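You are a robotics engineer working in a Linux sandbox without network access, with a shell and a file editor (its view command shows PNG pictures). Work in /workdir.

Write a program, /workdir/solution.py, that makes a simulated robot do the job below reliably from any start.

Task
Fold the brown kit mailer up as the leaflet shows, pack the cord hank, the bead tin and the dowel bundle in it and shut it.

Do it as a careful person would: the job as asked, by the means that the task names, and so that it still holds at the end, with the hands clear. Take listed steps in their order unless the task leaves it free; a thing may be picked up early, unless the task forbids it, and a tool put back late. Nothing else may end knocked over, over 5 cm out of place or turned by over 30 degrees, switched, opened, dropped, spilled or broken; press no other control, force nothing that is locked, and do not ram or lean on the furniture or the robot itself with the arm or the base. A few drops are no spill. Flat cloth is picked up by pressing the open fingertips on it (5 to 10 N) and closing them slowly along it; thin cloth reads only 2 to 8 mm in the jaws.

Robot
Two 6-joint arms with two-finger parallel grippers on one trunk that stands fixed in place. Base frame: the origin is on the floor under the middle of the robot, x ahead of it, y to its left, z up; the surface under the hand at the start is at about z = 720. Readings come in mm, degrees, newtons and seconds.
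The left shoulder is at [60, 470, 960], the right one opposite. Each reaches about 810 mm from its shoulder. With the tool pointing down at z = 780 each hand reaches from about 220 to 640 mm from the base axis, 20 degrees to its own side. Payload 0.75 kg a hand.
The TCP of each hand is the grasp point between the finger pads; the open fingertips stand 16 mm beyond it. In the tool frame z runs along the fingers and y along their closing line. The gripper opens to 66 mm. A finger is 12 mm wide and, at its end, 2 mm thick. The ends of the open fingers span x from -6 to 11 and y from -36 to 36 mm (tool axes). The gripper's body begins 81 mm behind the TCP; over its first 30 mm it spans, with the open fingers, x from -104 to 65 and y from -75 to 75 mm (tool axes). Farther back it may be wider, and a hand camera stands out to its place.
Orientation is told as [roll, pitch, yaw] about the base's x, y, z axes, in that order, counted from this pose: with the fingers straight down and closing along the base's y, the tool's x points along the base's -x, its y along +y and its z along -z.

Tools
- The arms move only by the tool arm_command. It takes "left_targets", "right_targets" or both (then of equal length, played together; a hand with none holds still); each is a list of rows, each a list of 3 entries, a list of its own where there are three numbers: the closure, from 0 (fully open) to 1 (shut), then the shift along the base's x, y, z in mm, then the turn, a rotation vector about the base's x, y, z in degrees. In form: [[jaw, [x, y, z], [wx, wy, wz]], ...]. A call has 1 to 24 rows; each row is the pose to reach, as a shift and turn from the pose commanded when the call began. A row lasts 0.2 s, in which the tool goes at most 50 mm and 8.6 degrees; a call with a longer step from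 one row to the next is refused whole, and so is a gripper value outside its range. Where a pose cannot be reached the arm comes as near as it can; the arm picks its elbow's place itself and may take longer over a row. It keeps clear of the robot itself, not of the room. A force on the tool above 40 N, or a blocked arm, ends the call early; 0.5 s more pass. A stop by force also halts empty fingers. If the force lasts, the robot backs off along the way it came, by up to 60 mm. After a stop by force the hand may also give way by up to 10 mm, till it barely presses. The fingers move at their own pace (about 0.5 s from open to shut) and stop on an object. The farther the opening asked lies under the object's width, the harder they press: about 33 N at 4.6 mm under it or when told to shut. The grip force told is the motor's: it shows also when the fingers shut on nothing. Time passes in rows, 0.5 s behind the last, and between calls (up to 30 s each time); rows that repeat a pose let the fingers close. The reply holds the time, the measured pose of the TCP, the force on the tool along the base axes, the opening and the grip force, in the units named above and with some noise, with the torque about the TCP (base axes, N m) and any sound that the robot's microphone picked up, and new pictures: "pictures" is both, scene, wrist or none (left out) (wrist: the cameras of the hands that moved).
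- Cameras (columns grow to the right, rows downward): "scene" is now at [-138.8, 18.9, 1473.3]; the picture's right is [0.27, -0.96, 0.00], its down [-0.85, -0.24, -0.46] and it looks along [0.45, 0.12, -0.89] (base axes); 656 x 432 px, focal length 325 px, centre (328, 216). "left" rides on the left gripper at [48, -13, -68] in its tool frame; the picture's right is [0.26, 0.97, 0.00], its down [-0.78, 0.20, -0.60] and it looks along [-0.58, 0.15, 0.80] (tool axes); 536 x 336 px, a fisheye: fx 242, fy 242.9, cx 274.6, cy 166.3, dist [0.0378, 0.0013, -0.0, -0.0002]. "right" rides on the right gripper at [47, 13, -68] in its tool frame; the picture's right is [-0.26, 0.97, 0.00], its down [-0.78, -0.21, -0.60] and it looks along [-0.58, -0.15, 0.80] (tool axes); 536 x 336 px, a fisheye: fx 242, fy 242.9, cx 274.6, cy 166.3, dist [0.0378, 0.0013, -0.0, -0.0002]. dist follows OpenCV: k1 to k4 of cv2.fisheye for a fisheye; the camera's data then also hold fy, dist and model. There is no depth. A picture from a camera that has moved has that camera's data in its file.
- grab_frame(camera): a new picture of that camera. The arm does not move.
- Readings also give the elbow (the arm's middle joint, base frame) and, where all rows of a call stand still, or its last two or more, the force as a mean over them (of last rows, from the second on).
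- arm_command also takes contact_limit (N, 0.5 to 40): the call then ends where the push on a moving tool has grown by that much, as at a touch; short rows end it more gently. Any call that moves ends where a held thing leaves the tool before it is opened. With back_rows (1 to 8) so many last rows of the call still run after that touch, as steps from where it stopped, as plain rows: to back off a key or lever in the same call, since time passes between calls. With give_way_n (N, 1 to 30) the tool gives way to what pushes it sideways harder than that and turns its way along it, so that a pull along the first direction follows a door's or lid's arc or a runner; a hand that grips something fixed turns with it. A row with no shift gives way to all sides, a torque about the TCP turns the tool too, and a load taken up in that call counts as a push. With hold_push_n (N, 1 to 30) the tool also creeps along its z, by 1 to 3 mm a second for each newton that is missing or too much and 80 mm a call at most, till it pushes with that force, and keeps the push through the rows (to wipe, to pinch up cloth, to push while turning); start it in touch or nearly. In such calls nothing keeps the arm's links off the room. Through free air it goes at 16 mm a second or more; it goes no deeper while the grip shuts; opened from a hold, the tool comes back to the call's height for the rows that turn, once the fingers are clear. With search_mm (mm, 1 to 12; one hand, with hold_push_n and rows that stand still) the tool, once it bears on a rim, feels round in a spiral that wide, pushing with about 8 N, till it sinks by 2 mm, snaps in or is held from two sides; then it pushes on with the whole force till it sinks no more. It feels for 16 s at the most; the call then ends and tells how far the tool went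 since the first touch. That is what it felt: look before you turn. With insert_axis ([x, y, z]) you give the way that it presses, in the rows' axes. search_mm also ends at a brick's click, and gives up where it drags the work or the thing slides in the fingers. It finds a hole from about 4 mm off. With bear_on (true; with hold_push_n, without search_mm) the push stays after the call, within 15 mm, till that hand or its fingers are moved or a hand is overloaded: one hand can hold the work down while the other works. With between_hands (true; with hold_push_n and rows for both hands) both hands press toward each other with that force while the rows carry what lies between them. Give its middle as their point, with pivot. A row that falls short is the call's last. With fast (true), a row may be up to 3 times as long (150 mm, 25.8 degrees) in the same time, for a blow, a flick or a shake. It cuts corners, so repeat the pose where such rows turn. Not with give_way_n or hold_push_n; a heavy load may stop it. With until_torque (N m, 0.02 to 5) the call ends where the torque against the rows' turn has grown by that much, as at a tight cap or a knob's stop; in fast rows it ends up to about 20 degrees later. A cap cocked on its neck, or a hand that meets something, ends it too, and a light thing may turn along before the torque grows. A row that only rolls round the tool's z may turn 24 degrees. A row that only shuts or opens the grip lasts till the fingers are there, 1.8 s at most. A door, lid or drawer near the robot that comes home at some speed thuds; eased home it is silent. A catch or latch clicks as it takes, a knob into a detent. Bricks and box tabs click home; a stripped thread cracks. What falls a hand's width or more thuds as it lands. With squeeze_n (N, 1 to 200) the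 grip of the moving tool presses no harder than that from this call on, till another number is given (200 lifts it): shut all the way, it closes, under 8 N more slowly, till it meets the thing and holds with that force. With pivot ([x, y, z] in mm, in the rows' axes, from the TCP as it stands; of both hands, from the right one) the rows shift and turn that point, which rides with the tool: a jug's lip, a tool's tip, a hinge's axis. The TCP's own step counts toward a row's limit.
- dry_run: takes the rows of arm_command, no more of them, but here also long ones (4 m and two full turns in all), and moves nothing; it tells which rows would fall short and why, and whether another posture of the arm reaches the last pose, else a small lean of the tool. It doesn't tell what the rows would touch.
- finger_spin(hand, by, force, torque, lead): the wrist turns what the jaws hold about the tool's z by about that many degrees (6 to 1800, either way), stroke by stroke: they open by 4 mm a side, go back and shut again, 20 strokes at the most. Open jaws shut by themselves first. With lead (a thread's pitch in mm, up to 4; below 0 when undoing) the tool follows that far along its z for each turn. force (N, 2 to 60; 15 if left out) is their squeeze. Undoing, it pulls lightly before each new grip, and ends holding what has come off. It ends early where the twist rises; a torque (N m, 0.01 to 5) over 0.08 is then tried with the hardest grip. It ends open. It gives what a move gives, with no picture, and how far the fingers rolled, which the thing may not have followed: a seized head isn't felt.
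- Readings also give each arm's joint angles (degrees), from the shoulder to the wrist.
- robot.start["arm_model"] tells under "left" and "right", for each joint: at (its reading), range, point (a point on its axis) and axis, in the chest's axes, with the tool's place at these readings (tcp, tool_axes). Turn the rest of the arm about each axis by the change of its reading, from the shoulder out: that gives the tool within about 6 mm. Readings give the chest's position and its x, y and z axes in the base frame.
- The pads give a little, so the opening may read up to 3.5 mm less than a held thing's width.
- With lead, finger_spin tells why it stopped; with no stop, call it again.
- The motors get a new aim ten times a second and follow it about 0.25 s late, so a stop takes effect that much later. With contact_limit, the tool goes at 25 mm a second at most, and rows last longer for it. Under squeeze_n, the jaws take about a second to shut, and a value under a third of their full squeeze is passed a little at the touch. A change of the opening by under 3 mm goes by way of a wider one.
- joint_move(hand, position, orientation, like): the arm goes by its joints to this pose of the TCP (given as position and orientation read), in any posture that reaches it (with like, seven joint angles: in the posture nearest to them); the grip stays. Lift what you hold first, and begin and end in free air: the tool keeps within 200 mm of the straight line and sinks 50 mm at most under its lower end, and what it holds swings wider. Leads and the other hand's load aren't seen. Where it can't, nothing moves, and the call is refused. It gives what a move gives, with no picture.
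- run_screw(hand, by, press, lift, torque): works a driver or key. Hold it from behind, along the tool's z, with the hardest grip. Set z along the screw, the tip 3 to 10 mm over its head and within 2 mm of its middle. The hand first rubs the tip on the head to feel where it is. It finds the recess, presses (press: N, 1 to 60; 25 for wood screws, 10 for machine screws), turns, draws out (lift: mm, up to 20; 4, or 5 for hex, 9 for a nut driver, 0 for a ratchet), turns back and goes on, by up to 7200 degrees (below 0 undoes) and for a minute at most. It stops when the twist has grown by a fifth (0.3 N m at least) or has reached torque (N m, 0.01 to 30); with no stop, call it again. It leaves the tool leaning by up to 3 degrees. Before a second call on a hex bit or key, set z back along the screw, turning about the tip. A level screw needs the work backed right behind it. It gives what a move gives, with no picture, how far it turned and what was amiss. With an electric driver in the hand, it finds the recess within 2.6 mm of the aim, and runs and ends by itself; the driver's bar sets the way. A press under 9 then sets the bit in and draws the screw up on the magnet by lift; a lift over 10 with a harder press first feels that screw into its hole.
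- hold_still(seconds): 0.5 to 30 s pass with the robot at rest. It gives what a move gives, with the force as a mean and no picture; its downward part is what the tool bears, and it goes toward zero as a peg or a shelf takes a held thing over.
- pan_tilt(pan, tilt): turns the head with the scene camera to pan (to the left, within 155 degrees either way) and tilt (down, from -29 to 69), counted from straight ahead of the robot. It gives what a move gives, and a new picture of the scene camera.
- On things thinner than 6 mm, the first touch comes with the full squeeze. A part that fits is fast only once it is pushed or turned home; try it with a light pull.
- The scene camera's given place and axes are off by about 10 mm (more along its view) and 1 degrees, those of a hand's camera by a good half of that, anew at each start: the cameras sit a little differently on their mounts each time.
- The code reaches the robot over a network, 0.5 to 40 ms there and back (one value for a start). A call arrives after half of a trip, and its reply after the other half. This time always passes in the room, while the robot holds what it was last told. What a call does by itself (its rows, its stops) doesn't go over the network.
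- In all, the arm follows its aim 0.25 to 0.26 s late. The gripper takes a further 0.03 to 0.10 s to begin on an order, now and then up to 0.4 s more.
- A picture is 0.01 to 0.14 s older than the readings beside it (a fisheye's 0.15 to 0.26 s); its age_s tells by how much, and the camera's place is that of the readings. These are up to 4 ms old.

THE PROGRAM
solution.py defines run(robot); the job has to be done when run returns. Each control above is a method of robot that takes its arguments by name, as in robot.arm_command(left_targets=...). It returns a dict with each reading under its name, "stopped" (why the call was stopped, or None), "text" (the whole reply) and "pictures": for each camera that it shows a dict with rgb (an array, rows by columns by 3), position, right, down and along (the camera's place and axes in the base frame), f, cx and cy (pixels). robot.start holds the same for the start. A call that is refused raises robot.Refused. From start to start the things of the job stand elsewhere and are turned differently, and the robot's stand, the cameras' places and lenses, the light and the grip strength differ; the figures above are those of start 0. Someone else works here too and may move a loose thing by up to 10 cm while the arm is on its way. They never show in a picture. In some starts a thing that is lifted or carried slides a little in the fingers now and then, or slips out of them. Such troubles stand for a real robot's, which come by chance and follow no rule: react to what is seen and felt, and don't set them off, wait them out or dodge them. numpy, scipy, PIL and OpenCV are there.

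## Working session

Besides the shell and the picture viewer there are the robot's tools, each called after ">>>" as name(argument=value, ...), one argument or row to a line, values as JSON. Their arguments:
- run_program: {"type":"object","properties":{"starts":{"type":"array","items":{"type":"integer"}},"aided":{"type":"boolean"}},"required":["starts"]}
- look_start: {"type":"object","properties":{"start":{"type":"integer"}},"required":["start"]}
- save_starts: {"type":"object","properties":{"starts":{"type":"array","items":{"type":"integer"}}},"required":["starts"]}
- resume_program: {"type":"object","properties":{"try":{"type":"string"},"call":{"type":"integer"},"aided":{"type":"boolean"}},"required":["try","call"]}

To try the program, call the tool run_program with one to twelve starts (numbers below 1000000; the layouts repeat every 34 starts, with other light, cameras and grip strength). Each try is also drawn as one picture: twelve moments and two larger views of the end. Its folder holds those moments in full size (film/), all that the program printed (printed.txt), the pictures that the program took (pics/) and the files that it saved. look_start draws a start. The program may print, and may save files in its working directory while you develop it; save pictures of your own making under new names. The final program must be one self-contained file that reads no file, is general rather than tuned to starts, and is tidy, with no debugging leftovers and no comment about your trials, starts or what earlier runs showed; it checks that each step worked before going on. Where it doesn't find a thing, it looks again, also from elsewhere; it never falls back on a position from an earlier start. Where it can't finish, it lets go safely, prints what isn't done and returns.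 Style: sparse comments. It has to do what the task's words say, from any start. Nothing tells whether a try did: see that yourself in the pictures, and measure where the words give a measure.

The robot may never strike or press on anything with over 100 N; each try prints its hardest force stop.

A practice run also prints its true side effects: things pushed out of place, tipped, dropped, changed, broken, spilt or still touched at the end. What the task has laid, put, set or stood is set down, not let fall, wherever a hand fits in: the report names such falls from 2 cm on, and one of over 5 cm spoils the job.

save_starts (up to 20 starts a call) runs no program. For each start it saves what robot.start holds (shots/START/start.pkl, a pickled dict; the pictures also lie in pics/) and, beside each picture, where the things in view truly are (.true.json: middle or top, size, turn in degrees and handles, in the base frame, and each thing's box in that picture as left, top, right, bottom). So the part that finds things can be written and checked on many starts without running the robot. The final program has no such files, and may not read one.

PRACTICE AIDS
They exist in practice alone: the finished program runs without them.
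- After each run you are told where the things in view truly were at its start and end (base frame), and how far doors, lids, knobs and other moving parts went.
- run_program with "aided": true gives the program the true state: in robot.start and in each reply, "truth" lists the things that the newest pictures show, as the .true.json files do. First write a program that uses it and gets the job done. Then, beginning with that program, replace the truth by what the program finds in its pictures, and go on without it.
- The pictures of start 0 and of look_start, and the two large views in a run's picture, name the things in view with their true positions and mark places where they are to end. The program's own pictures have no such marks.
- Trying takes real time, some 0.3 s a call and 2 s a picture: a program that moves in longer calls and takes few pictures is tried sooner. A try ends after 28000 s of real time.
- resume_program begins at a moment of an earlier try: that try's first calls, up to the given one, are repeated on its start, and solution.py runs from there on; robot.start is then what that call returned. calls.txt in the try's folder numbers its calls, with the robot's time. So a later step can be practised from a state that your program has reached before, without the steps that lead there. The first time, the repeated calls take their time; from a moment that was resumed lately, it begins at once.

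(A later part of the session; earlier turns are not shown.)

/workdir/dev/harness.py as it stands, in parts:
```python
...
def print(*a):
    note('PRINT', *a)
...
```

```bash
cd /workdir; cat src/c_see.py; cat dev/rec.py; cat tmp/d2.py; cat dev/ev.py; ls runs/100_start3090; tail -30 runs/100_start3090/printed.txt
```

```text
# ---------------------------------------------------------------- the mailer in pictures

NAMES = list(PANELS)


def panel_edges(length=17.):
    """Short pieces of all outlines (panel, middle, half length, outward direction), and the outlines as half planes."""
    pieces, bounds = [], np.zeros((len(NAMES), 10, 3), np.float32)
    for k, name in enumerate(NAMES):
        corners = PANELS[name][3]
        for i, (a, b) in enumerate(zip(corners, np.roll(corners, -1, 0))):
            out = unit(np.cross(b - a, UP))
            out *= np.sign(out @ (a - corners.mean(0)))
            bounds[k, i] = *out[:2], -out @ a
            n = int(round(np.linalg.norm(b - a) / length))
            pieces += [(k, a + (b - a) * (j + .5) / n, (b - a) / n / 2, out) for j in range(n)]
    return [np.array(column) for column in zip(*pieces)], bounds


(EDGE_PANEL, EDGE_AT, EDGE_HALF, EDGE_OUT), BOUNDS = panel_edges()
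Edges = namedtuple('Edges', 'index face px along normal alone weight scale')


class Shape:
    """The mailer at a place and with its panels at given angles."""

    def __init__(self, box, angles):
        self.box, self.angles = box, angles
        p, R = map(np.array, zip(*folded(angles).values()))
        self.p, self.R = box(p), box.R @ R

    def turned(self, vectors, index=slice(None)):
        return np.einsum('nij,nj->ni', self.R[EDGE_PANEL[index]], vectors)

    def points(self, index=slice(None), face=0.):
        return self.p[EDGE_PANEL[index]] + self.turned(EDGE_AT[index] + np.outer(face, UP), index)

    def hits(self, eye, points):
        """For each panel and point, how far behind the point the line of sight meets the panel."""
        start = np.float32(np.einsum('kji,kj->ki', self.R, eye - self.p))[:, :, None]
        rays = np.float32(self.R.transpose(0, 2, 1)) @ np.float32(points - eye).T
        share = (CARD / 2 - start[:, 2]) / (rays[:, 2] + 1e-9)
        flat = start + share[:, None] * rays
        flat[:, 2] = 1
        return np.where(((BOUNDS @ flat).max(1) <= 0) & (share > 0), (share - 1) * np.linalg.norm(points - eye, axis=1), np.inf)

    def edges(self, view):
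        """The pieces of outline that should show in a view. alone: no card lies behind them."""
        at, half, normal = self.points(), self.turned(EDGE_HALF), self.R[EDGE_PANEL, :, 2]
        aside = unit(np.cross(at - view.p, half))
        aside *= np.where((aside * self.turned(EDGE_OUT)).sum(1) < 0, -1, 1)[:, None]
        face = CARD / 2 * np.clip(4 * (aside * normal).sum(1), -1, 1)
        at = at + face[:, None] * normal
        px, along, across = view.project(np.array([at, at + half, at + aside]))
        along, across = along - px, across - px
        n = unit(along[:, ::-1] * (1, -1) + 1e-9)
        scale, rows = (across * n).sum(1), np.arange(len(at))
        before, beside = np.split(self.hits(view.p, np.vstack([at, at + 3.5 * aside])), 2, 1)
        before[EDGE_PANEL, rows] = np.inf
        next_to = beside.argmin(0)
        gap = beside[next_to, rows]
        flush = (np.abs(gap) < 9) & (np.abs((self.R[next_to, :, 2] * normal).sum(1)) > .94)
        size = np.hypot(*along.T)
        ok = (before.min(0) > -2.5) & ~flush & (gap > -12) & (size > 1) & view.open(px)
        return Edges(rows[ok], face[ok], px[ok], along[ok], (n * np.sign(scale)[:, None])[ok], np.isinf(gap)[ok],
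                     np.sqrt(np.minimum(size, 12) / 10)[ok], np.abs(scale)[ok])


def evidence(view, edges, slack):
    """How well each edge shows within about slack mm of its place, and how many pixels off."""
    width = np.maximum(slack * edges.scale, 1.)[:, None]
    stride = max(1., np.median(width) / 2) if len(width) else 1.
    s = np.arange(-7, 8) * stride
    px = edges.px[:, None, None] + s[:, None, None] * edges.normal[:, None, None] + vec(-.7, 0, .7)[:, None] * edges.along[:, None, None]
    line = sample(view.tones, px.reshape(len(px), -1, 2)).reshape(len(px), len(s), 3, 2).mean(2)
    fall = line[:, :-2] - line[:, 2:]
    strength = np.where(edges.alone[:, None], fall[..., 0] / .09, np.abs(fall[..., 1]) / .16)
    near = np.exp(-.5 * (s[1:-1] / width) ** 2)
    k, i = np.clip((np.tanh(strength) * near).argmax(1), 1, len(s) - 4), np.arange(len(px))
    k = np.clip(k + np.array([strength[i, k - 1], strength[i, k], strength[i, k + 1]]).argmax(0) - 1, 1, len(s) - 4)
    a, b, c = strength[i, k - 1], strength[i, k], strength[i, k + 1]
    off = s[k + 1] + stride * np.clip(.5 * (a - c) / np.minimum(a - 2 * b + c, -1e-6), -1, 1)
    return (np.tanh(strength) * near).max(1), off


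def agreement(views, shape, slack):
    total = 0.
    for view in views:
        edges = shape.edges(view)
        if len(edges.px):
            total += (edges.weight * (evidence(view, edges, slack)[0] - .4) * np.where(edges.alone, 1, .8)).sum()
    return total


def outline_share(views, shape):
    found = []
    for view in views:
        edges = shape.edges(view)
        found += list(evidence(view, edges, 2.5)[0][edges.alone] > .5) if len(edges.px) else []
    return np.sum(found) / max(len(found), 30)


def slide_shape(views, shape, reach, twist, pace):
    """The place near by where the outline lies best along the border of what looks like card."""
    shifts, yaws = np.arange(-reach, reach + 1, pace), np.arange(-twist, twist + .1, pace / 2.5)
    grid = np.array([(x, y, 0) for x in shifts for y in shifts])
    score = np.zeros((len(yaws), len(grid)))
    for view in views:
        edges = shape.edges(view)
        edges = Edges(*(column[edges.alone] for column in edges))
        if len(edges.px):
            local, inward = shape.box.local(shape.points(edges.index)), (pace * edges.scale + 1)[:, None] * edges.normal
            warmth = cv2.GaussianBlur(view.tones[..., 0], (0, 0), pace * np.median(edges.scale) / 2)
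            for i, yaw in enumerate(yaws):
                px = view.project(Frame(*shape.box.values() + (0, 0, yaw))(local) + grid[:, None])
                fall = np.tanh((sample(warmth, px - inward) - sample(warmth, px + inward)) / .14)
                score[i] += np.where(view.open(px), fall, .3) @ edges.weight
    i, j = np.unravel_index(score.argmax(), score.shape)
    return Shape(Frame(*shape.box.values() + (*grid[j, :2], yaws[i])), shape.angles)


def refine_shape(views, shape, spread, slacks):
    """Fits place and angles to the edges; each camera may give a little."""
    start = np.r_[shape.box.values(), [shape.angles[n] for n in NAMES], np.zeros(6 * len(views))]
    spread = np.r_[100, 100, 50, [spread[n] for n in NAMES], np.tile([.25, .25, .25, .8, .8, .8], len(views))]
    cut, poses = 3 + len(NAMES), [v.true_pose for v in views]
    x = np.r_[start[:cut], np.concatenate([v.give for v in views])]

    def parts(x):
        return Shape(Frame(*x[:3]), dict(zip(NAMES, x[3:cut]))), [(p + g[3:], turn(g[:3]) @ R) for (p, R), g in zip(poses, x[cut:].reshape(-1, 6))]

    for slack in slacks:
        found = []
        for view in views:
            edges = shape.edges(view)
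            worth, off = evidence(view, edges, slack) if len(edges.px) else (np.zeros(0),) * 2
            weight = edges.weight * np.clip(2 * worth - .5, 0, 1) * np.where(edges.alone, 1, .5)
            found.append((edges, edges.px + off[:, None] * edges.normal, weight, np.maximum(slack * edges.scale / 2.2, .5)))

        def misses(x):
            shape, cameras = parts(x)
            return np.concatenate([((view.project(shape.points(e.index, e.face), pose) - px) * e.normal).sum(1) / width
                                   for view, pose, (e, px, _, width) in zip(views, cameras, found)])

        miss, weight = misses(x), np.concatenate([f[2] for f in found])
        slope = np.array([misses(x + step) - miss for step in np.eye(len(x)) * .02]).T / .02
        step = np.zeros(len(x))
        for _ in range(5):
            trust = .5 * weight / (1 + (miss + slope @ step) ** 2)
            step = -np.linalg.solve(slope.T * trust @ slope + np.diag(spread ** -2.), slope.T @ (trust * miss) + (x - start) / spread ** 2)
        x = x + step
        shape, cameras = parts(x)
        for view, pose, give in zip(views, cameras, x[cut:].reshape(-1, 6)):
            (view.p, view.R), view.give = pose, give
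    return shape


def bends(name, angles):
    """The angles that a panel may have, with those of the panels that fold with it."""
    hand, _, part = name.partition(' ')
    if part == 'outer':
        return [{name: a, hand + ' top': min(.7 * b, b / 2 + 16, 90), hand + ' inner': b - min(.7 * b, b / 2 + 16, 90)}
                for a in (0, 8, *range(20, 91, 7)) for b in (range(0, 50, 5) if a < 15 else range(10, 181, 10))]
    if name == 'lid' and angles['tuck'] > 50:
        return [{name: a, 'tuck': t} for a in range(-14, 93, 2) for t in {62, angles['tuck'] if a < 40 else min(110, 177 - a)}]
    low, high, pace = {'front': (0, 92, 4), 'back': (0, 92, 2), 'lid': (-14, 92, 2), 'tuck': (-4, 112, 4)}.get(name, (-20, 112, 4))
    return [{name: a} for a in range(low, high + 1, pace)]


def surprise(angles, expected):
    return sum(min(1., abs(a - expected[name]) / 25) for name, a in angles.items())


def bend_shape(views, shape, names, expected, reluctance):
    """Tries each of the named panels at all its angles."""
    for name in [n for n in NAMES if n in names and n.split()[-1] not in ('base', 'top', 'inner')]:
        def worth(change):
            return agreement(views, Shape(shape.box, dict(shape.angles, **change)), 3.5) - reluctance * surprise(change, expected)
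        options = bends(name, shape.angles)
        shape = Shape(shape.box, dict(shape.angles, **max([{n: shape.angles[n] for n in options[0]}] + options, key=worth)))
    return shape


def fit_shape(views, shape, names, expected, reluctance):
    """From a guess to the nearest shape that fits: (its worth, the shape)."""
    for view in views:
        (view.p, view.R), view.give = view.true_pose, np.zeros(6)
    shape = refine_shape(views, shape, dict.fromkeys(NAMES, 1.), (6, 4))
    spread = {name: 12. if name in names else 4. for name in NAMES}
    for slacks in ((5, 3.5), (3.5, 2.5, 2.5)):
        shape = refine_shape(views, bend_shape(views, shape, names, expected, reluctance), spread, slacks)
    shape.share = outline_share(views, shape)
    return agreement(views, shape, 2.5) - surprise(shape.angles, expected), shape


def find_shape(views, box, guesses, changed):
    """guesses: sets of angles, the likeliest first. Looks farther afield while the outline fits badly."""
    def best_of(shapes, names, reluctance):
        return max(fits + [fit_shape(views, shape, names, guesses[0], reluctance) for shape in shapes], key=lambda fit: fit[0])

    fits = []
    fits = [best_of([slide_shape(views, Shape(box, angles), 24, 6.4, 4) for angles in guesses], changed, 1.5)]
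    if fits[0][1].share < .72:
        fits = [best_of([slide_shape(views, slide_shape(views, Shape(box, angles), 130, 32, 10), 12, 4.8, 4) for angles in guesses], changed, 1.5)]
    if fits[0][1].share < .85:
        fits = [best_of([fits[0][1]], NAMES, 4)]
    return fits[0][1]
import glob, pickle, sys, time
exec(''.join(open(f).read() for f in sorted(glob.glob('/workdir/src/*.py'))))
np.set_printoptions(precision=1, suppress=True, linewidth=200)
_s=open('/workdir/dev/harness.py').read(); exec(_s[_s.index('def panel_name'):_s.index('def print')])
def unpack(d):
    arm=None
    if d['arm']: arm=Arm.__new__(Arm); arm.__dict__.update(d['arm'])
    v=View(dict(d['data'],rgb=cv2.imdecode(d['data']['rgb'],1)),arm)
    v.__dict__.update({k:x for k,x in d.items() if k not in('arm','data')})
    return v
def load(f):
    r=pickle.load(open(f,'rb')); r['views']=[unpack(d).prepare(FakeHands(r['hands'])) for d in r['views']]
    T=r['truth']; m=T.get('brown kit mailer')
    r['tbox']=vec(m['centre'][0],m['centre'][1],m['yaw']+90)+r['shift'] if m else None
    r['fresh']=bool(m) and m['call']>=r['n']-3
    r['tang']={panel_name(n):t['now'] for n,t in T.items() if 'now' in t and 'mailer' in n and t['call']>=r['n']-4}
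    r['tall']=dict(dict.fromkeys(PANELS,0.),**{panel_name(n):t['now'] for n,t in T.items() if 'now' in t and 'mailer' in n})
    r['tplace']={n:vec(*T[n]['centre'][:2],T[n]['yaw'])+r['shift'] for n in SIZES if n in T}
    import os; prev=[g for g in sorted(glob.glob(os.path.dirname(f)+'/box_*.pkl')) if g<f]; r['before']=dict(r['angles'])
    if prev or r['n']<100:
        T=pickle.load(open(prev[-1],'rb'))['truth'] if prev else {}; old={panel_name(n):t['now'] for n,t in T.items() if 'now' in t and 'mailer' in n}
        r['before'].update({k:old.get(k,0.) for k in r.get('changed',())})
    return r
def wire(im,v,box,angles,col=(0,255,255),k=1):
    for name,(p,R) in folded(angles).items():
        P=PANELS[name][3]; P=np.vstack([np.linspace(a,b,8) for a,b in zip(P,np.roll(P,-1,0))])
        cv2.polylines(im,[np.int32((v.project(box(p+P@R.T))+.5)*k*16-8)],True,col,1,cv2.LINE_AA,4)
def pic(v,k=1):
    im=np.ascontiguousarray(np.asarray(v.data['rgb'],np.uint8)[...,::-1])
    return cv2.resize(im,None,fx=k,fy=k,interpolation=cv2.INTER_CUBIC) if k!=1 else im
def crop(v,im,k=1):
    return im if v.arm else im[int(30*k):int(366*k),int(60*k):int(596*k)]
class FakeHands:
    def __init__(s,d):
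        s.arms={}
        for h in SIDE: a=s.arms[h]=Arm.__new__(Arm); a.__dict__.update(d[h])
    def __getitem__(s,h): return s.arms[h]
def job(r):
    J=Job.__new__(Job); J.hands=FakeHands(r['hands']); J.box=Frame(*r['box']); J.angles=dict(r['angles']); J.scene_pose=r['scene_pose']
    J.places={k:Frame(*v) for k,v in r['places'].items()}; J.latched={h for h in SIDE if J.angles[h+' outer']>85 and J.angles[h+' top']>78}
    J.seen=dict(r['before']); return J
def show(views,shape,k=1):
    ims=[]
    for v in views:
        im=pic(v,k); im[cv2.resize(v.hidden,None,fx=k,fy=k)>0]//=2; e=shape.edges(v); w,off=evidence(v,e,2.5)
        for px,t,a,q in zip(e.px,e.along,e.alone,w):
            cv2.line(im,tuple(np.int32(((px-.8*t+.5)*k-.5)*16)),tuple(np.int32(((px+.8*t+.5)*k-.5)*16)),((0,255,0) if a else (255,255,0)) if q>.4 else ((0,0,255) if a else (255,0,255)),1,cv2.LINE_AA,4)
        ims.append(crop(v,im,k))
    return np.hstack(ims)
exec(open('/workdir/dev/rec.py').read())
ims=[]
for f in sorted(glob.glob('/workdir/runs/100_start3090/[ts]*.pkl'))[:4]:
    r=load(f); n='dowel bundle'; P=r['tplace'][n]
    print(f[-16:],len(r['views']),['%.2f'%find_thing([v],LYING[n],P[:2]-12,P[:2]+12)[0] for v in r['views']],'all %.2f'%find_thing(r['views'],LYING[n],P[:2]-12,P[:2]+12)[0])
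    for v in r['views']:
        c=np.int32(v.project(vec(*P[:2],TABLE+10))); im=cv2.copyMakeBorder(pic(v),200,200,200,200,0)
        if -20<c[0]<im.shape[1]-380 and -20<c[1]<im.shape[0]-380: ims.append(cv2.resize(im[c[1]+120:c[1]+280,c[0]+120:c[0]+280],None,fx=2,fy=2,interpolation=cv2.INTER_CUBIC))
while len(ims)%5: ims.append(ims[0]*0)
cv2.imwrite('/workdir/tmp/m.png',np.vstack([np.hstack(ims[i:i+5]) for i in range(0,len(ims),5)]))
"ev.py glob [perturb]: fit against the truth"
import os; os.environ['OMP_NUM_THREADS']=os.environ['OPENBLAS_NUM_THREADS']='1'
exec(open('/workdir/dev/rec.py').read()); cv2.setNumThreads(1)
from multiprocessing import Pool
MODE=sys.argv[2] if len(sys.argv)>2 else ''
def merged(a):
    a={short(k):v for k,v in a.items()}
    for s in 'lr':
        if s+'I' in a and s+'T' in a: a[s+'I']+=a[s+'T']
        else: a.pop(s+'I',0)
        a.pop(s+'T',0)
    if 'B' in a and 'Lid' in a: a['slope']=a['B']+a['Lid']
    return a
def one(f):
    r=load(f)
    if len(r['views'])<3 or not r['fresh']: return None
    J=job(r); rng=np.random.default_rng(r['n'])
    if MODE=='move':
        a=rng.uniform(0,360); J.box=Frame(*(r['tbox']+(100*cos(a),100*sin(a),rng.uniform(-20,20))))
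    if MODE=='stale': J.angles=dict(r['before'])
    if MODE=='fail':
        nxt=[g for g in sorted(glob.glob(os.path.dirname(f)+'/box_*.pkl')) if g>f]
        if not nxt: return None
        n=pickle.load(open(nxt[0],'rb')); r['changed']=n['changed']; J.angles=dict(r['tall']); J.angles.update({k:n['angles'][k] for k in n['changed']}); J.box=Frame(*r['tbox']); J.seen=dict(r['tall'])
    t0=time.process_time()
    try: box,ang=J.fit(r['views'],r['changed'])
    except Trouble: return f,np.full(3,99.),{},0,0,{},()
    T,A=merged(r['tang']),merged(ang)
    return f,box.values()-r['tbox'],{k:A[k]-T[k] for k in T},J.share,time.process_time()-t0,T,[short(c) for c in r['changed']]
if __name__=='__main__':
    fs=sorted(sum([glob.glob('/workdir/runs/%s*/box_*.pkl'%g) for g in sys.argv[1].split(',')],[]))[::int(sys.argv[3]) if len(sys.argv)>3 else 1]
    with Pool(2) as p: R=[x for x in p.map(one,fs,4) if x]
    pickle.dump(R,open('/workdir/tmp/ev.pkl','wb'))
    E=np.array([x[1] for x in R]); print(len(R),'box median',np.median(E,0),'p90',np.percentile(abs(E),90,axis=0),'max',abs(E).max(0),'share',np.percentile([x[3] for x in R],[0,5,50]).round(2).tolist(),'cpu',np.percentile([x[4] for x in R],[50,100]))
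    for k in sorted({k for x in R for k in x[2]}):
        s=k.ljust(6)
        for lo,hi in ((-30,4),(4,65),(65,300)):
            e=np.array([x[2][k] for x in R if k in x[2] and lo<x[5][k]<=hi])
            s+=(' n%3d med %4.1f p90 %4.1f max %3.0f |'%(len(e),np.median(e),np.percentile(abs(e),90),abs(e).max()) if len(e) else ' '*32+'|')
        print(s)
    bad=[x for x in R if abs(x[1]).max()>6 or any(abs(e)>(14 if k[1:]=='I' or k[-1]=='E' else 9) for k,e in x[2].items())]
    print(len(bad),'bad')
    for x in bad[:25]: print(x[0][14:-4],x[1],'%.2f'%x[3],' '.join('%s%s=%.0f%+.0f'%('*'*(k in x[6]),k,x[5][k],e) for k,e in x[2].items() if abs(e)>7))
box_041.pkl
box_043.pkl
box_045.pkl
box_067.pkl
box_069.pkl
box_071.pkl
box_085.pkl
box_087.pkl
box_089.pkl
box_103.pkl
box_105.pkl
box_107.pkl
box_121.pkl
box_123.pkl
box_125.pkl
box_139.pkl
box_141.pkl
box_143.pkl
calls.txt
cps.pkl
film
film.png
log.pkl
out.txt
pics
printed.txt
solution.py
survey_028.pkl
survey_054.pkl
thing_029.pkl
thing_045.pkl
thing_055.pkl
thing_071.pkl
thing_073.pkl
thing_089.pkl
thing_091.pkl
thing_107.pkl
thing_109.pkl
thing_125.pkl
thing_127.pkl
thing_143.pkl
```

```bash
cd /workdir; cat runs/100_start3090/out.txt | cut -c1-220 | head -70; cat dev/harness.py; python3 - <<'E'
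import cv2,glob,numpy as np
fs=sorted(glob.glob('runs/100_start3090/pics/*.png')); print(len(fs), fs[:12])
E
```

```text
== find the mailer and the things  call 0 clock 0 real 0
calibrated [299.3 158.9 -32.9] shift [-0.7  2.9  0.1]
 28 search 15 bead 0.97 [-2. -2. 41.] cord 0.88 [-2. -3.  1.] dowe 0.58 [-0. -1.  1.]
== clear the table  call 28 clock 78 real 108
PRINT move the dowel bundle out of the way: the dowel bundle is not to be seen
 41 seen [298. 160. -33.]  s0.60 
 43 seen [298. 160. -33.]  s0.56 
 45 seen [299. 160. -33.]  s0.60 
 54 search 15 dowe 0.56 [-0. -0.  0.]
 54 locate dowel bundle [ 478. -190.  167.] [ 478.3 -190.1  166.1]  0
PRINT move the dowel bundle out of the way: the dowel bundle is not to be seen
 67 seen [298. 160. -33.]  s0.61 
 69 seen [298. 160. -33.]  s0.57 
 71 seen [298. 159. -33.]  s0.59 
 71 locate dowel bundle [ 479. -188.  168.] [ 478.3 -190.1  166.1]  0
PRINT move the dowel bundle out of the way: the dowel bundle is not to be seen
 85 seen [298. 160. -33.]  s0.61 
 87 seen [298. 160. -33.]  s0.57 
 89 seen [298. 160. -33.]  s0.61 
 89 locate dowel bundle [ 480. -187.  168.] [ 478.3 -190.1  166.1]  0
PRINT move the dowel bundle out of the way: the dowel bundle is not to be seen
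103 seen [298. 159. -33.]  s0.61 
105 seen [298. 160. -33.]  s0.57 
107 seen [297. 159. -33.]  s0.60 
107 locate dowel bundle [ 478. -189.  168.] [ 478.3 -190.1  166.1]  0
PRINT move the dowel bundle out of the way: the dowel bundle is not to be seen
121 seen [298. 160. -33.]  s0.60 
123 seen [298. 160. -33.]  s0.57 
125 seen [298. 159. -33.]  s0.60 
125 locate dowel bundle [ 480. -188.  168.] [ 478.3 -190.1  166.1]  0
PRINT move the dowel bundle out of the way: the dowel bundle is not to be seen
139 seen [298. 160. -33.]  s0.60 
141 seen [298. 160. -33.]  s0.57 
143 seen [298. 160. -33.]  s0.61 
143 locate dowel bundle [ 479. -188.  168.] [ 478.3 -190.1  166.1]  0
GAVE UP could not move the dowel bundle out of the way


import pickle, base64, zlib, traceback, sys, time
np.set_printoptions(precision=1, suppress=True, linewidth=200)
def note(*a):
    with open('out.txt', 'a') as f: f.write(' '.join(map(str, a)) + '\n')
def panel_name(n):
    n = n.replace('brown kit mailer', '').strip()
    return n.replace('outer wall', 'outer').replace('wall top', 'top').replace('inner wall', 'inner').replace(' wall', '').replace(' flap', '').replace('lid wing', 'wing')
def short(n):
    return {'front':'F','back':'B','lid':'Lid','tuck':'Tk'}.get(n) or n.replace('left ','l').replace('right ','r').replace('front ear','FE').replace('back ear','BE').replace('outer','O').replace('top','T').replace('inner','I').replace('wing','W')
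def print(*a):
    note('PRINT', *a)
class Spy:
    def __init__(s, robot):
        s._r, s.start, s.Refused, s.n, s.log, s.truth, s.J, s.clock = robot, robot.start, robot.Refused, 0, [], {}, None, 0
        s.see(robot.start)
    def see(s, r):
        for t in r.get('truth') or []: s.truth[t['name']] = dict(t, call=s.n)
    def __getattr__(s, k):
        def call(**kw):
            r = getattr(s._r, k)(**kw); s.n += 1; s.see(r); s.clock = r.get('clock', s.clock)
            f, where = sys._getframe(1), []
            while f:
                if f.f_code.co_name not in ('send','move','go','call','run','<lambda>','<module>','<listcomp>','ensure','handle','wait','look','dev_run') and f.f_code.co_filename == sys._getframe(0).f_code.co_filename: where.append('%s:%d' % (f.f_code.co_name, f.f_lineno))
                f = f.f_back
            J, tips = s.J, {}
            if J and J.box and 'left_position' in r:
                for h in SIDE:
                    a = J.hands[h]; tips[h] = (J.box.local(a.pose(inverse(h, *read_pose(r, h)))[0]), J.box.local(a.pose(a.aim)[0]), np.array(r.get(h + '_mean force', r[h + '_contact_force'])) @ J.box.R, r[h + '_finger_gap'], h + '_targets' in kw)
            ex = [l for l in r['text'].split('\n') if not l.startswith(('left_','right_','chest','head','clock','right joints','left joints','stops so far','taken','picture'))]
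            s.log.append(dict(n=s.n, k=k, where=where, tips=tips, ex=ex, truth={t['name']: t for t in r.get('truth') or []}, clock=s.clock, box=J.box.values() if J and J.box else None,
                              joints={h: dict(q=inverse(h, *read_pose(r, h)), aim=a.aim.copy(), lead=a.lead.copy(), push=a.push.copy(), drift=a.drift.copy(), moved=h + '_targets' in kw, rows=len(kw.get(h + '_targets', ()))) for h, a in J.hands.arms.items()} if J and 'left_position' in r else None))
            if ex and any(ex): note('   !!', s.n, where[:3], ex)
            return r
        return call
def pack_view(v):
    d = {k: x for k, x in v.__dict__.items() if k not in ('rgb', 'red', 'brown', 'arm', 'data', 'tones', 'colours', 'hidden') and not k.startswith('_')}
    d['arm'] = dict(v.arm.__dict__) if v.arm else None
    d['data'] = dict(v.data, rgb=cv2.imencode('.png', np.asarray(v.data['rgb'], np.uint8))[1])
    return d
class Dev(Job):
    shift, stage = np.zeros(3), 0
    def true_box(s):
        t = s.robot.truth.get('brown kit mailer')
        return None if t is None else vec(t['centre'][0], t['centre'][1], t['yaw'] + 90) + s.shift
    def true_angles(s, since=6):
        return {panel_name(n): t['now'] for n, t in s.robot.truth.items() if 'now' in t and 'mailer' in n and t['call'] >= s.robot.n - since}
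    def true_place(s, name):
        t = s.robot.truth.get(name)
        return None if t is None else vec(t['centre'][0], t['centre'][1], t['yaw']) + s.shift
    def record(s, kind, views, **more):
        pickle.dump(dict(views=[pack_view(v) for v in views], truth=s.robot.truth, n=s.robot.n, shift=s.shift, box=s.box.values(), angles=dict(s.angles),
                         places={k: p.values() for k, p in s.places.items()}, hands={h: dict(s.hands[h].__dict__) for h in SIDE}, scene_pose=s.scene_pose, **more),
                    open('%s_%03d.pkl' % (kind, s.robot.n), 'wb'))
    def calibrate(s):
        Job.calibrate(s)
        s.shift = np.zeros(3)
        if s.true_box() is not None: s.shift = s.box.values() - s.true_box()
        note('calibrated', s.box.values(), 'shift', s.shift)
    def fit(s, views, changed):
        s.record('box', views, changed=changed)
        true = s.true_angles()
        t0 = time.process_time(); box, angles = Job.fit(s, views, changed); t0 = time.process_time() - t0
        err = box.values() - s.true_box() if s.robot.truth else np.zeros(3)
        note('%3d seen' % s.robot.n, np.round(box.values()), 'err %s' % err if np.abs(err * (1, 1, 2)).max() > 4 else '', 's%.2f' % s.share,
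             ' '.join('%s=%.0f%s' % (short(k), a, '(%.0f)' % true[k] if k in true else '') for k, a in angles.items() if k in changed or abs(a - true.get(k, a)) > 9))
        return box, angles
    def observe(s, *changed):
        views = Job.observe(s, *changed)
        s.checkpoint()
        if s.robot.n > CALLS: raise SystemExit('call cap')
        return views
    def search(s, names, views):
        views = Job.search(s, names, views); s.record('survey', views)
        note('%3d search' % s.robot.n, len(views), *['%s %.2f %s' % (n[:4], s.find(views, n, *WORK_AREA)[0], np.round(s.places[n].values() - (0 if s.true_place(n) is None else s.true_place(n)))) for n in names])
        return views
    def locate(s, name, views):
        s.record('thing', views, name=name); Job.locate(s, name, views)
        note('%3d locate' % s.robot.n, name, np.round(s.places[name].values()), s.true_place(name), 'FALLEN' * (s.looks[name] != LYING[name]), s.robot.truth.get(name, {}).get('tilt'))
    def checkpoint(s):
        s.robot.saved[s.robot.n] = zlib.compress(pickle.dumps(freeze({k: v for k, v in s.__dict__.items() if k not in ('robot', 'hands')}) | {'arms': {h: s.hands[h].__dict__ for h in SIDE}, 'TRUTH': s.robot.truth}))
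        pickle.dump(s.robot.saved, open('cps.pkl', 'wb'))
def freeze(o):
    if isinstance(o, Frame): return ('FRAME', o.values())
    if isinstance(o, dict): return {k: freeze(v) for k, v in o.items()}
    if isinstance(o, tuple): return tuple(freeze(v) for v in o)
    return o
def thaw(o):
    if isinstance(o, tuple) and len(o) == 2 and isinstance(o[0], str) and o[0] == 'FRAME': return Frame(*o[1])
    if isinstance(o, dict): return {k: thaw(v) for k, v in o.items()}
    if isinstance(o, tuple): return tuple(thaw(v) for v in o)
    return o
def run(robot):
    if RESUME: robot.start['pictures'] = {h: dict(position=[0,0,0], right=[1,0,0], down=[0,1,0], along=[0,0,1]) for h in SIDE}
    spy = Spy(robot); spy.saved = {}; J = spy.J = Dev(spy); t0 = time.time()
    if RESUME:
        spy.n, st = min([(n, pickle.loads(zlib.decompress(base64.b64decode(b)))) for n, b in RESUME], key=lambda c: sum(np.abs(c[1]['arms'][h]['q'] - J.hands[h].q).sum() for h in SIDE))
        for h in SIDE: J.hands[h].__dict__.update(st['arms'][h])
        spy.truth = dict(st.pop('TRUTH'), **spy.truth); del st['arms']; J.__dict__.update(thaw(st))
    try:
        if 'main' in globals(): main(J)
        else:
            for J.stage in range(J.stage, min(LAST + 1, len(Job.STEPS))):
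                note('== %s  call %d clock %.0f real %.0f' % (Job.STEPS[J.stage][0], spy.n, spy.clock, time.time() - t0))
                Job.STEPS[J.stage][1](J)
                if J.stage == 0: J.stage = 1; J.checkpoint()
            note('== END call %d clock %.0f real %.0f' % (spy.n, spy.clock, time.time() - t0))
    except (Trouble, SystemExit) as t: note('GAVE UP', t)
    except Exception: note('CRASH', ' / '.join(l.strip() for l in traceback.format_exc().split('\n')[-8:] if '~~' not in l))
    pickle.dump(spy.log, open('log.pkl', 'wb'))
177 ['runs/100_start3090/pics/000_left.png', 'runs/100_start3090/pics/000_right.png', 'runs/100_start3090/pics/000_scene.png', 'runs/100_start3090/pics/002_scene.png', 'runs/100_start3090/pics/003_left.png', 'runs/100_start3090/pics/003_right.png', 'runs/100_start3090/pics/007_left.png', 'runs/100_start3090/pics/007_right.png', 'runs/100_start3090/pics/011_left.png', 'runs/100_start3090/pics/011_right.png', 'runs/100_start3090/pics/012_left.png', 'runs/100_start3090/pics/012_right.png']
```

```bash
cd /workdir; cat src/d_bench.py
```

```text
# ---------------------------------------------------------------- getting about

OUT = vec(0, 1, 0)
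DECK, TRUNK = (168., 880.), 132.  # the robot itself: front edge and top of its deck, front of its trunk


def attitude(side, lean=0., pitch=0., roll=0.):
    """Tool axes in the box frame. lean: fingers toward the box's middle; pitch: fingers toward the lid."""
    return rx(-side * lean) @ ry(-pitch) @ rz(-side * roll) @ DOWN


def shifted(way, by, jaw=None):
    return Way(way.p + by, way.R, way.jaw if jaw is None else jaw)


class Bench:
    """The two hands, what is known of the mailer and the things, and ways to move among them."""

    def __init__(self, robot):
        self.robot, self.hands = robot, Hands(robot)
        self.box, self.angles, self.places = None, dict.fromkeys(PANELS, 0.), {}
        self.seen, self.fixed, self.looks, self.upset = dict(self.angles), {}, {}, set()
        self.far, self.scene_pose, self.pin, self.latched = 600., None, None, set()

    def pose(self, hand, at, lean=0., pitch=0., roll=0., jaw=0., push=(0, 0, 0), finger=None):
        """A waypoint from box coordinates whose y counts toward that hand's side.
        finger: a direction; the fingertip that lies that way goes to the place, not the point between them."""
        flip = vec(1, SIDE[hand], 1)
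        at, R = flip * at, attitude(SIDE[hand], lean, pitch, roll)
        if finger is not None:
            at = at - R[:, 1] * np.sign(R[:, 1] @ (flip * finger)) * jaw / 2
        return Way(self.box(at), self.box.R @ R, jaw, self.box.R @ (flip * push))

    def tip(self, hand, finger=None):
        """Where the hand is, in the terms of pose."""
        arm, flip = self.hands[hand], vec(1, SIDE[hand], 1)
        p, R = arm.pose()
        if finger is not None:
            p = p + R[:, 1] * np.sign(R[:, 1] @ self.box.R @ (flip * finger)) * arm.jaw / 2
        return self.box.local(p) * flip

    def station(self, hand):
        return self.pose(hand, (-75, 143, 177), 35, 0, 30, 66)

    def obstacles(self, hand, *others):
        ways = [self.hands[OTHER[hand]].here(), *others]
        return cKDTree(np.vstack([card_points(self.box, self.angles)] + [hand_points(w) for w in ways]))

    def room(self, ways, obstacles, floor=0., load=None):
        """How near the hand comes to the obstacles, the robot, the floor and what stands behind the work."""
        points = np.vstack([hand_points(w, load) for w in ways])
        x, z = points[:, 0], points[:, 2]
        robot = np.minimum(np.hypot(np.maximum(x - DECK[0], 0), np.maximum(z - DECK[1], 0)), x - TRUNK) - 8
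        return min(obstacles.query(points, distance_upper_bound=30)[0].min(), robot.min(), 30,
                   z.min() - TABLE - floor, (self.far + 15 + .7 * (z - TABLE) - x).min())

    def route(self, hand, goal, others):
        arm = self.hands[hand]
        if arm.margin(goal.p, goal.R) < 0:
            raise OutOfReach("a place is out of the %s hand's reach" % hand)
        here, obstacles = arm.here(), self.obstacles(hand, *others)
        load = SIZES.get(self.hands.carrying) if arm.jaw < 1 else None

        def room(ways):
            return self.room(ways, obstacles, 15, load)

        def raised(way, by):
            return shifted(way, by * unit(UP - way.R[:, 2]), way.jaw)

        aside = Way(*self.pose(hand, (-30, 250, 170), 15)[:2], goal.jaw)
        wanted, best = min(16, room([here]) - 1, room([goal]) - 1), (-np.inf, None)
        for vias in ([], [raised(here, 50)], [raised(goal, 50)], [raised(here, 70), raised(goal, 70)],
                     [raised(here, 50), aside._replace(R=here.R), aside._replace(R=goal.R), raised(goal, 50)],
                     [raised(here, 70), aside, raised(goal, 70)]):
            if all(arm.margin(w.p, w.R) > 1 for w in vias):
                path = arm.sweep(vias + [goal])
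                best = max(best, (room(path), path), key=lambda option: option[0])
                if best[0] >= wanted:
                    break
        return best[1]

    def travel(self, goals, **options):
        paths = {h: self.route(h, w, [v for k, v in goals.items() if k != h]) for h, w in goals.items()}
        n = max(map(len, paths.values()))
        self.hands.move({h: p + p[-1:] * (n - len(p)) for h, p in paths.items()}, step=48, swing=8.4, free=.3, **options)

    def hold(self, hand, at, lean, pitch=0., roll=0., force=15., high=32., also=None):
        """Pins the card to the table with the shut fingertips. also: where the other hand goes meanwhile."""
        def over(z, push=0.):
            return self.pose(hand, (*at, z), lean, pitch, roll, push=(0, 0, -push))
        self.travel({hand: over(high), **({OTHER[hand]: also} if also else {})})
        self.hands.go(hand, over(10), free=.6)
        self.hands.go(hand, over(3), over(3, force), step=4)
        self.pin = hand, self.hands[hand].pose()[0]

    def press_card(self, goal, force=7.):
        """Sets both hands on the card, at spots that they can still reach with the mailer at the goal."""
        hands, spots = self.hands, {}
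        choices = [(0, 165), (30, 135)] + ([(85, 112), (170, 105)] if self.angles['back'] < 10 else [])
        for h in SIDE:
            def ease(spot):
                ways = [Way(box(spot[0], spot[1] * SIDE[h], 3), box.R @ DOWN, 0) for box in (self.box, goal)]
                return min(min(hands[h].margin(w.p, w.R), (w.p[0] - 255) / 2, 8) for w in ways) + spot[1] / 100
            spots[h] = max(choices, key=ease)

        def over(h, z, force=0.):
            return self.pose(h, (*spots[h], z), push=-force * UP)

        self.travel({h: over(h, 45) for h in SIDE})
        hands.move({h: [over(h, 14)] for h in SIDE}, free=.6)
        hands.move({h: [over(h, 4), over(h, 4, 4)] for h in SIDE}, step=4)
        for _ in range(2):
            hands.move({h: [over(h, self.tip(h)[2], force)] for h in SIDE})

    def leave_card(self):
        ends = {h: Way(*self.hands[h].pose(), 0) for h in SIDE}
        self.hands.move({h: [w._replace(push=self.hands[h].push), w, shifted(w, 30 * UP)] for h, w in ends.items()}, step=12)

    def follow(self):
        """The pinning fingertips stick to the card, so they tell how far it has slid."""
        hand, was = self.pin
        self.pin = hand, self.hands[hand].pose()[0]
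        self.box = Frame(*(self.box.origin + self.pin[1] - was)[:2], self.box.yaw)

    def unpin(self, by=(0, 20, 30)):
        (hand, _), self.pin = self.pin, None
        self.lift(hand, by)

    def lift(self, hand, by, jaw=None):
        way = shifted(self.hands[hand].here(), 0)
        self.hands.go(hand, way, shifted(way, self.box.R @ (vec(1, SIDE[hand], 1) * by), jaw), step=20)

    def withdraw(self):
        """Lets go of everything and draws the hands back along their fingers, the pinning hand last."""
        order = sorted(SIDE, key=lambda hand: bool(self.pin) and self.pin[0] == hand)
        self.hands.carrying = self.pin = None
        for hand in order:
            arm = self.hands[hand]
            way = Way(*arm.pose(), min(66, arm.gap + 22) if arm.gap > 1.5 else 0)
            for back in (70 * unit(.4 * UP - way.R[:, 2]), 50 * UP + 20 * self.box.R[:, 0], 20 * UP):
                try:
                    self.hands.go(hand, way, way, shifted(way, back), step=20, squeeze_n=33)
                    break
                except Trouble:
                    way = Way(*arm.pose(), way.jaw)

    # ------------------------------------------------------------ looking

    def look_down(self):
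        view = self.hands.look('scene')
        view.p, view.R = self.scene_pose
        return view.prepare(self.hands)

    def views(self, goals):
        self.travel(goals, rest=1, pictures='wrist')
        return [View(self.hands.reply['pictures'][h], self.hands[h]).prepare(self.hands) for h in goals]

    def observe(self, *changed):
        """Finds the mailer anew, and the angles of the panels that may have changed."""
        for higher, needed in ((0, .62), (45, .58), (0, .5)):
            views = self.views({h: shifted(self.station(h), higher * UP) for h in SIDE}) + [self.look_down()]
            self.box, self.angles = self.fit(views, changed)
            if self.share > needed:
                return views
        raise Trouble('the mailer is not to be made out')

    def fit(self, views, changed):
        guesses = [self.angles, self.seen] if surprise(self.seen, self.angles) > .6 else [self.angles]
        if self.angles['lid'] > 80:
            guesses += [dict(self.angles, lid=lid, tuck=177 - lid) for lid in (78, 66)]
        shape = find_shape(views, self.box, guesses, changed)
        self.share, self.seen = shape.share, dict(shape.angles, **self.fixed)
        return shape.box, dict(self.seen)

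    def find_blank(self):
        self.hands.move({h: [Way(vec(330, 330 * SIDE[h], 950), DOWN, 66)] for h in SIDE}, free=.6)
        for pan, tilt in ((0, 58), (15, 64), (-15, 52), (0, 68)):
            view = View(self.hands.take(self.robot.pan_tilt(pan=pan, tilt=tilt))['pictures']['scene'])
            score, self.box, _ = search_blank(view, (330, 0), 280, np.arange(-60, 61, 3))
            if score > .4:
                return view
        raise Trouble('the flat mailer is not to be seen')

    def calibrate(self):
        """The blank serves as the pattern for setting both arms and all cameras in one frame."""
        scene, views, matches = self.find_blank(), {h: [] for h in SIDE}, []
        for at, *angles in (((0, 130, 150), 30, -10, 0), ((-10, 125, 90), 50, 0, 0), ((40, 130, 120), 15, 0, 90),
                            ((100, 120, 130), 20, 10, 120), ((10, 170, 70), 25, 20, 70), ((-20, 110, 110), 10, -15, 30),
                            ((-30, 143, 177), 35, 0, 30)):
            goals = {}
            for h in SIDE:
                for out in range(0, 200, 15):
                    tip, R = self.pose(h, at, *angles)[:2]
                    way = Way(tip + out * unit(vec(-.3, SIDE[h], 0)), R, 66)
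                    way.p[0] += max(0, DECK[0] + 15 - hand_points(way)[:, 0].min())
                    if self.hands[h].margin(way.p, R) > 6:
                        goals[h] = way
                        break
            try:
                seen = self.views(goals) if goals else ()
            except Trouble:
                continue
            for view in seen:
                views[view.arm.name].append(view)
                matches.append((view, match_blank(view, self.box)))
        matches = [m for m in matches if m[1]]
        if min(sum(view.arm.name == h for view, _ in matches) for h in SIDE) < 3:
            raise Trouble("the hands' cameras do not make out the blank")
        seen, fingers = self.box, [match_fingers(views[h]) for h in SIDE]
        self.box, misses = solve_calibration(self.hands, seen, matches, fingers)
        if np.sort(misses)[-2] > 4:
            raise Trouble('the pictures of the blank do not agree')
        self.press_card(self.box)
        touches = [(h, self.hands[h].q) for h in SIDE]
        self.leave_card()
        self.box = solve_calibration(self.hands, seen, matches, fingers, touches)[0]
        back = self.box.R @ seen.R.T
        self.scene_pose = fit_camera(scene, self.box, (self.box.origin + back @ (scene.p - seen.origin), back @ scene.R), (5, 3, 3))[0]
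        self.far = max(580, self.box(np.c_[OUTLINE, OUTLINE[:, 0] * 0])[:, 0].max())
```

```bash
cd /workdir; python3 - <<'E'
import cv2,glob,numpy as np
d='runs/100_start3090/pics/'
fs=sorted(glob.glob(d+'*.png')); print([f[-13:] for f in fs if 28<=int(f.split('/')[-1][:3])<=45])
ims=[]
for n in ('041_left','041_right','042_scene','029_right'):
    im=cv2.imread(d+n+'.png')
    if im is None: continue
    ims.append(cv2.resize(im,(536,336)))
while len(ims)<4: ims.append(ims[0]*0)
cv2.imwrite('tmp/m.png',np.vstack([np.hstack(ims[:2]),np.hstack(ims[2:4])]))
E
```

```text
['/028_left.png', '028_right.png', '029_scene.png', '/030_left.png', '030_right.png', '031_scene.png', '/032_left.png', '032_right.png', '034_scene.png', '/035_left.png', '035_right.png', '037_scene.png', '038_right.png', '/040_left.png', '040_right.png', '042_scene.png', '/043_left.png', '043_right.png', '044_scene.png', '/045_left.png', '045_right.png'][ WARN:0@0.008] global loadsave.cpp:275 findDecoder imread_('runs/100_start3090/pics/041_left.png'): can't open/read file: check file path/integrity
[ WARN:0@0.008] global loadsave.cpp:275 findDecoder imread_('runs/100_start3090/pics/041_right.png'): can't open/read file: check file path/integrity
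[ WARN:0@0.018] global loadsave.cpp:275 findDecoder imread_('runs/100_start3090/pics/029_right.png'): can't open/read file: check file path/integrity
```

View /workdir/tmp/m.png

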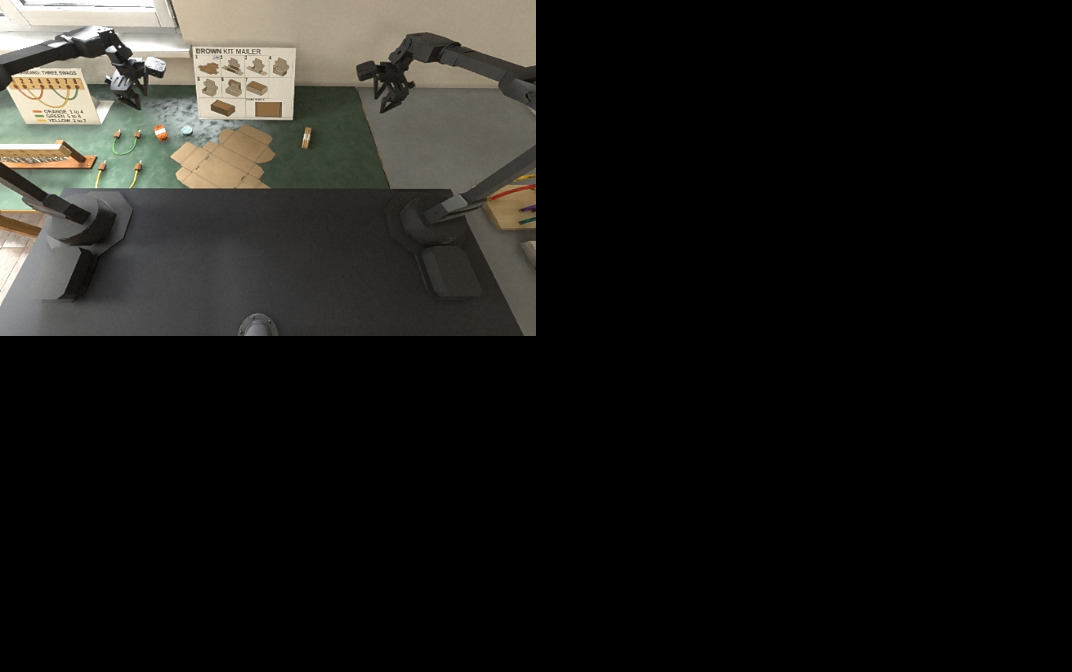

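```bash
cd /workdir; python3 - <<'E'
import cv2,glob,numpy as np
d='runs/100_start3090/pics/'
ims=[cv2.resize(cv2.imread(d+n+'.png'),(536,336)) for n in ('040_left','040_right','000_left','000_right','028_left','028_right')]
cv2.imwrite('tmp/m.png',np.vstack([np.hstack(ims[i:i+2]) for i in (0,2,4)]))
E
```

```text
(no output)
```

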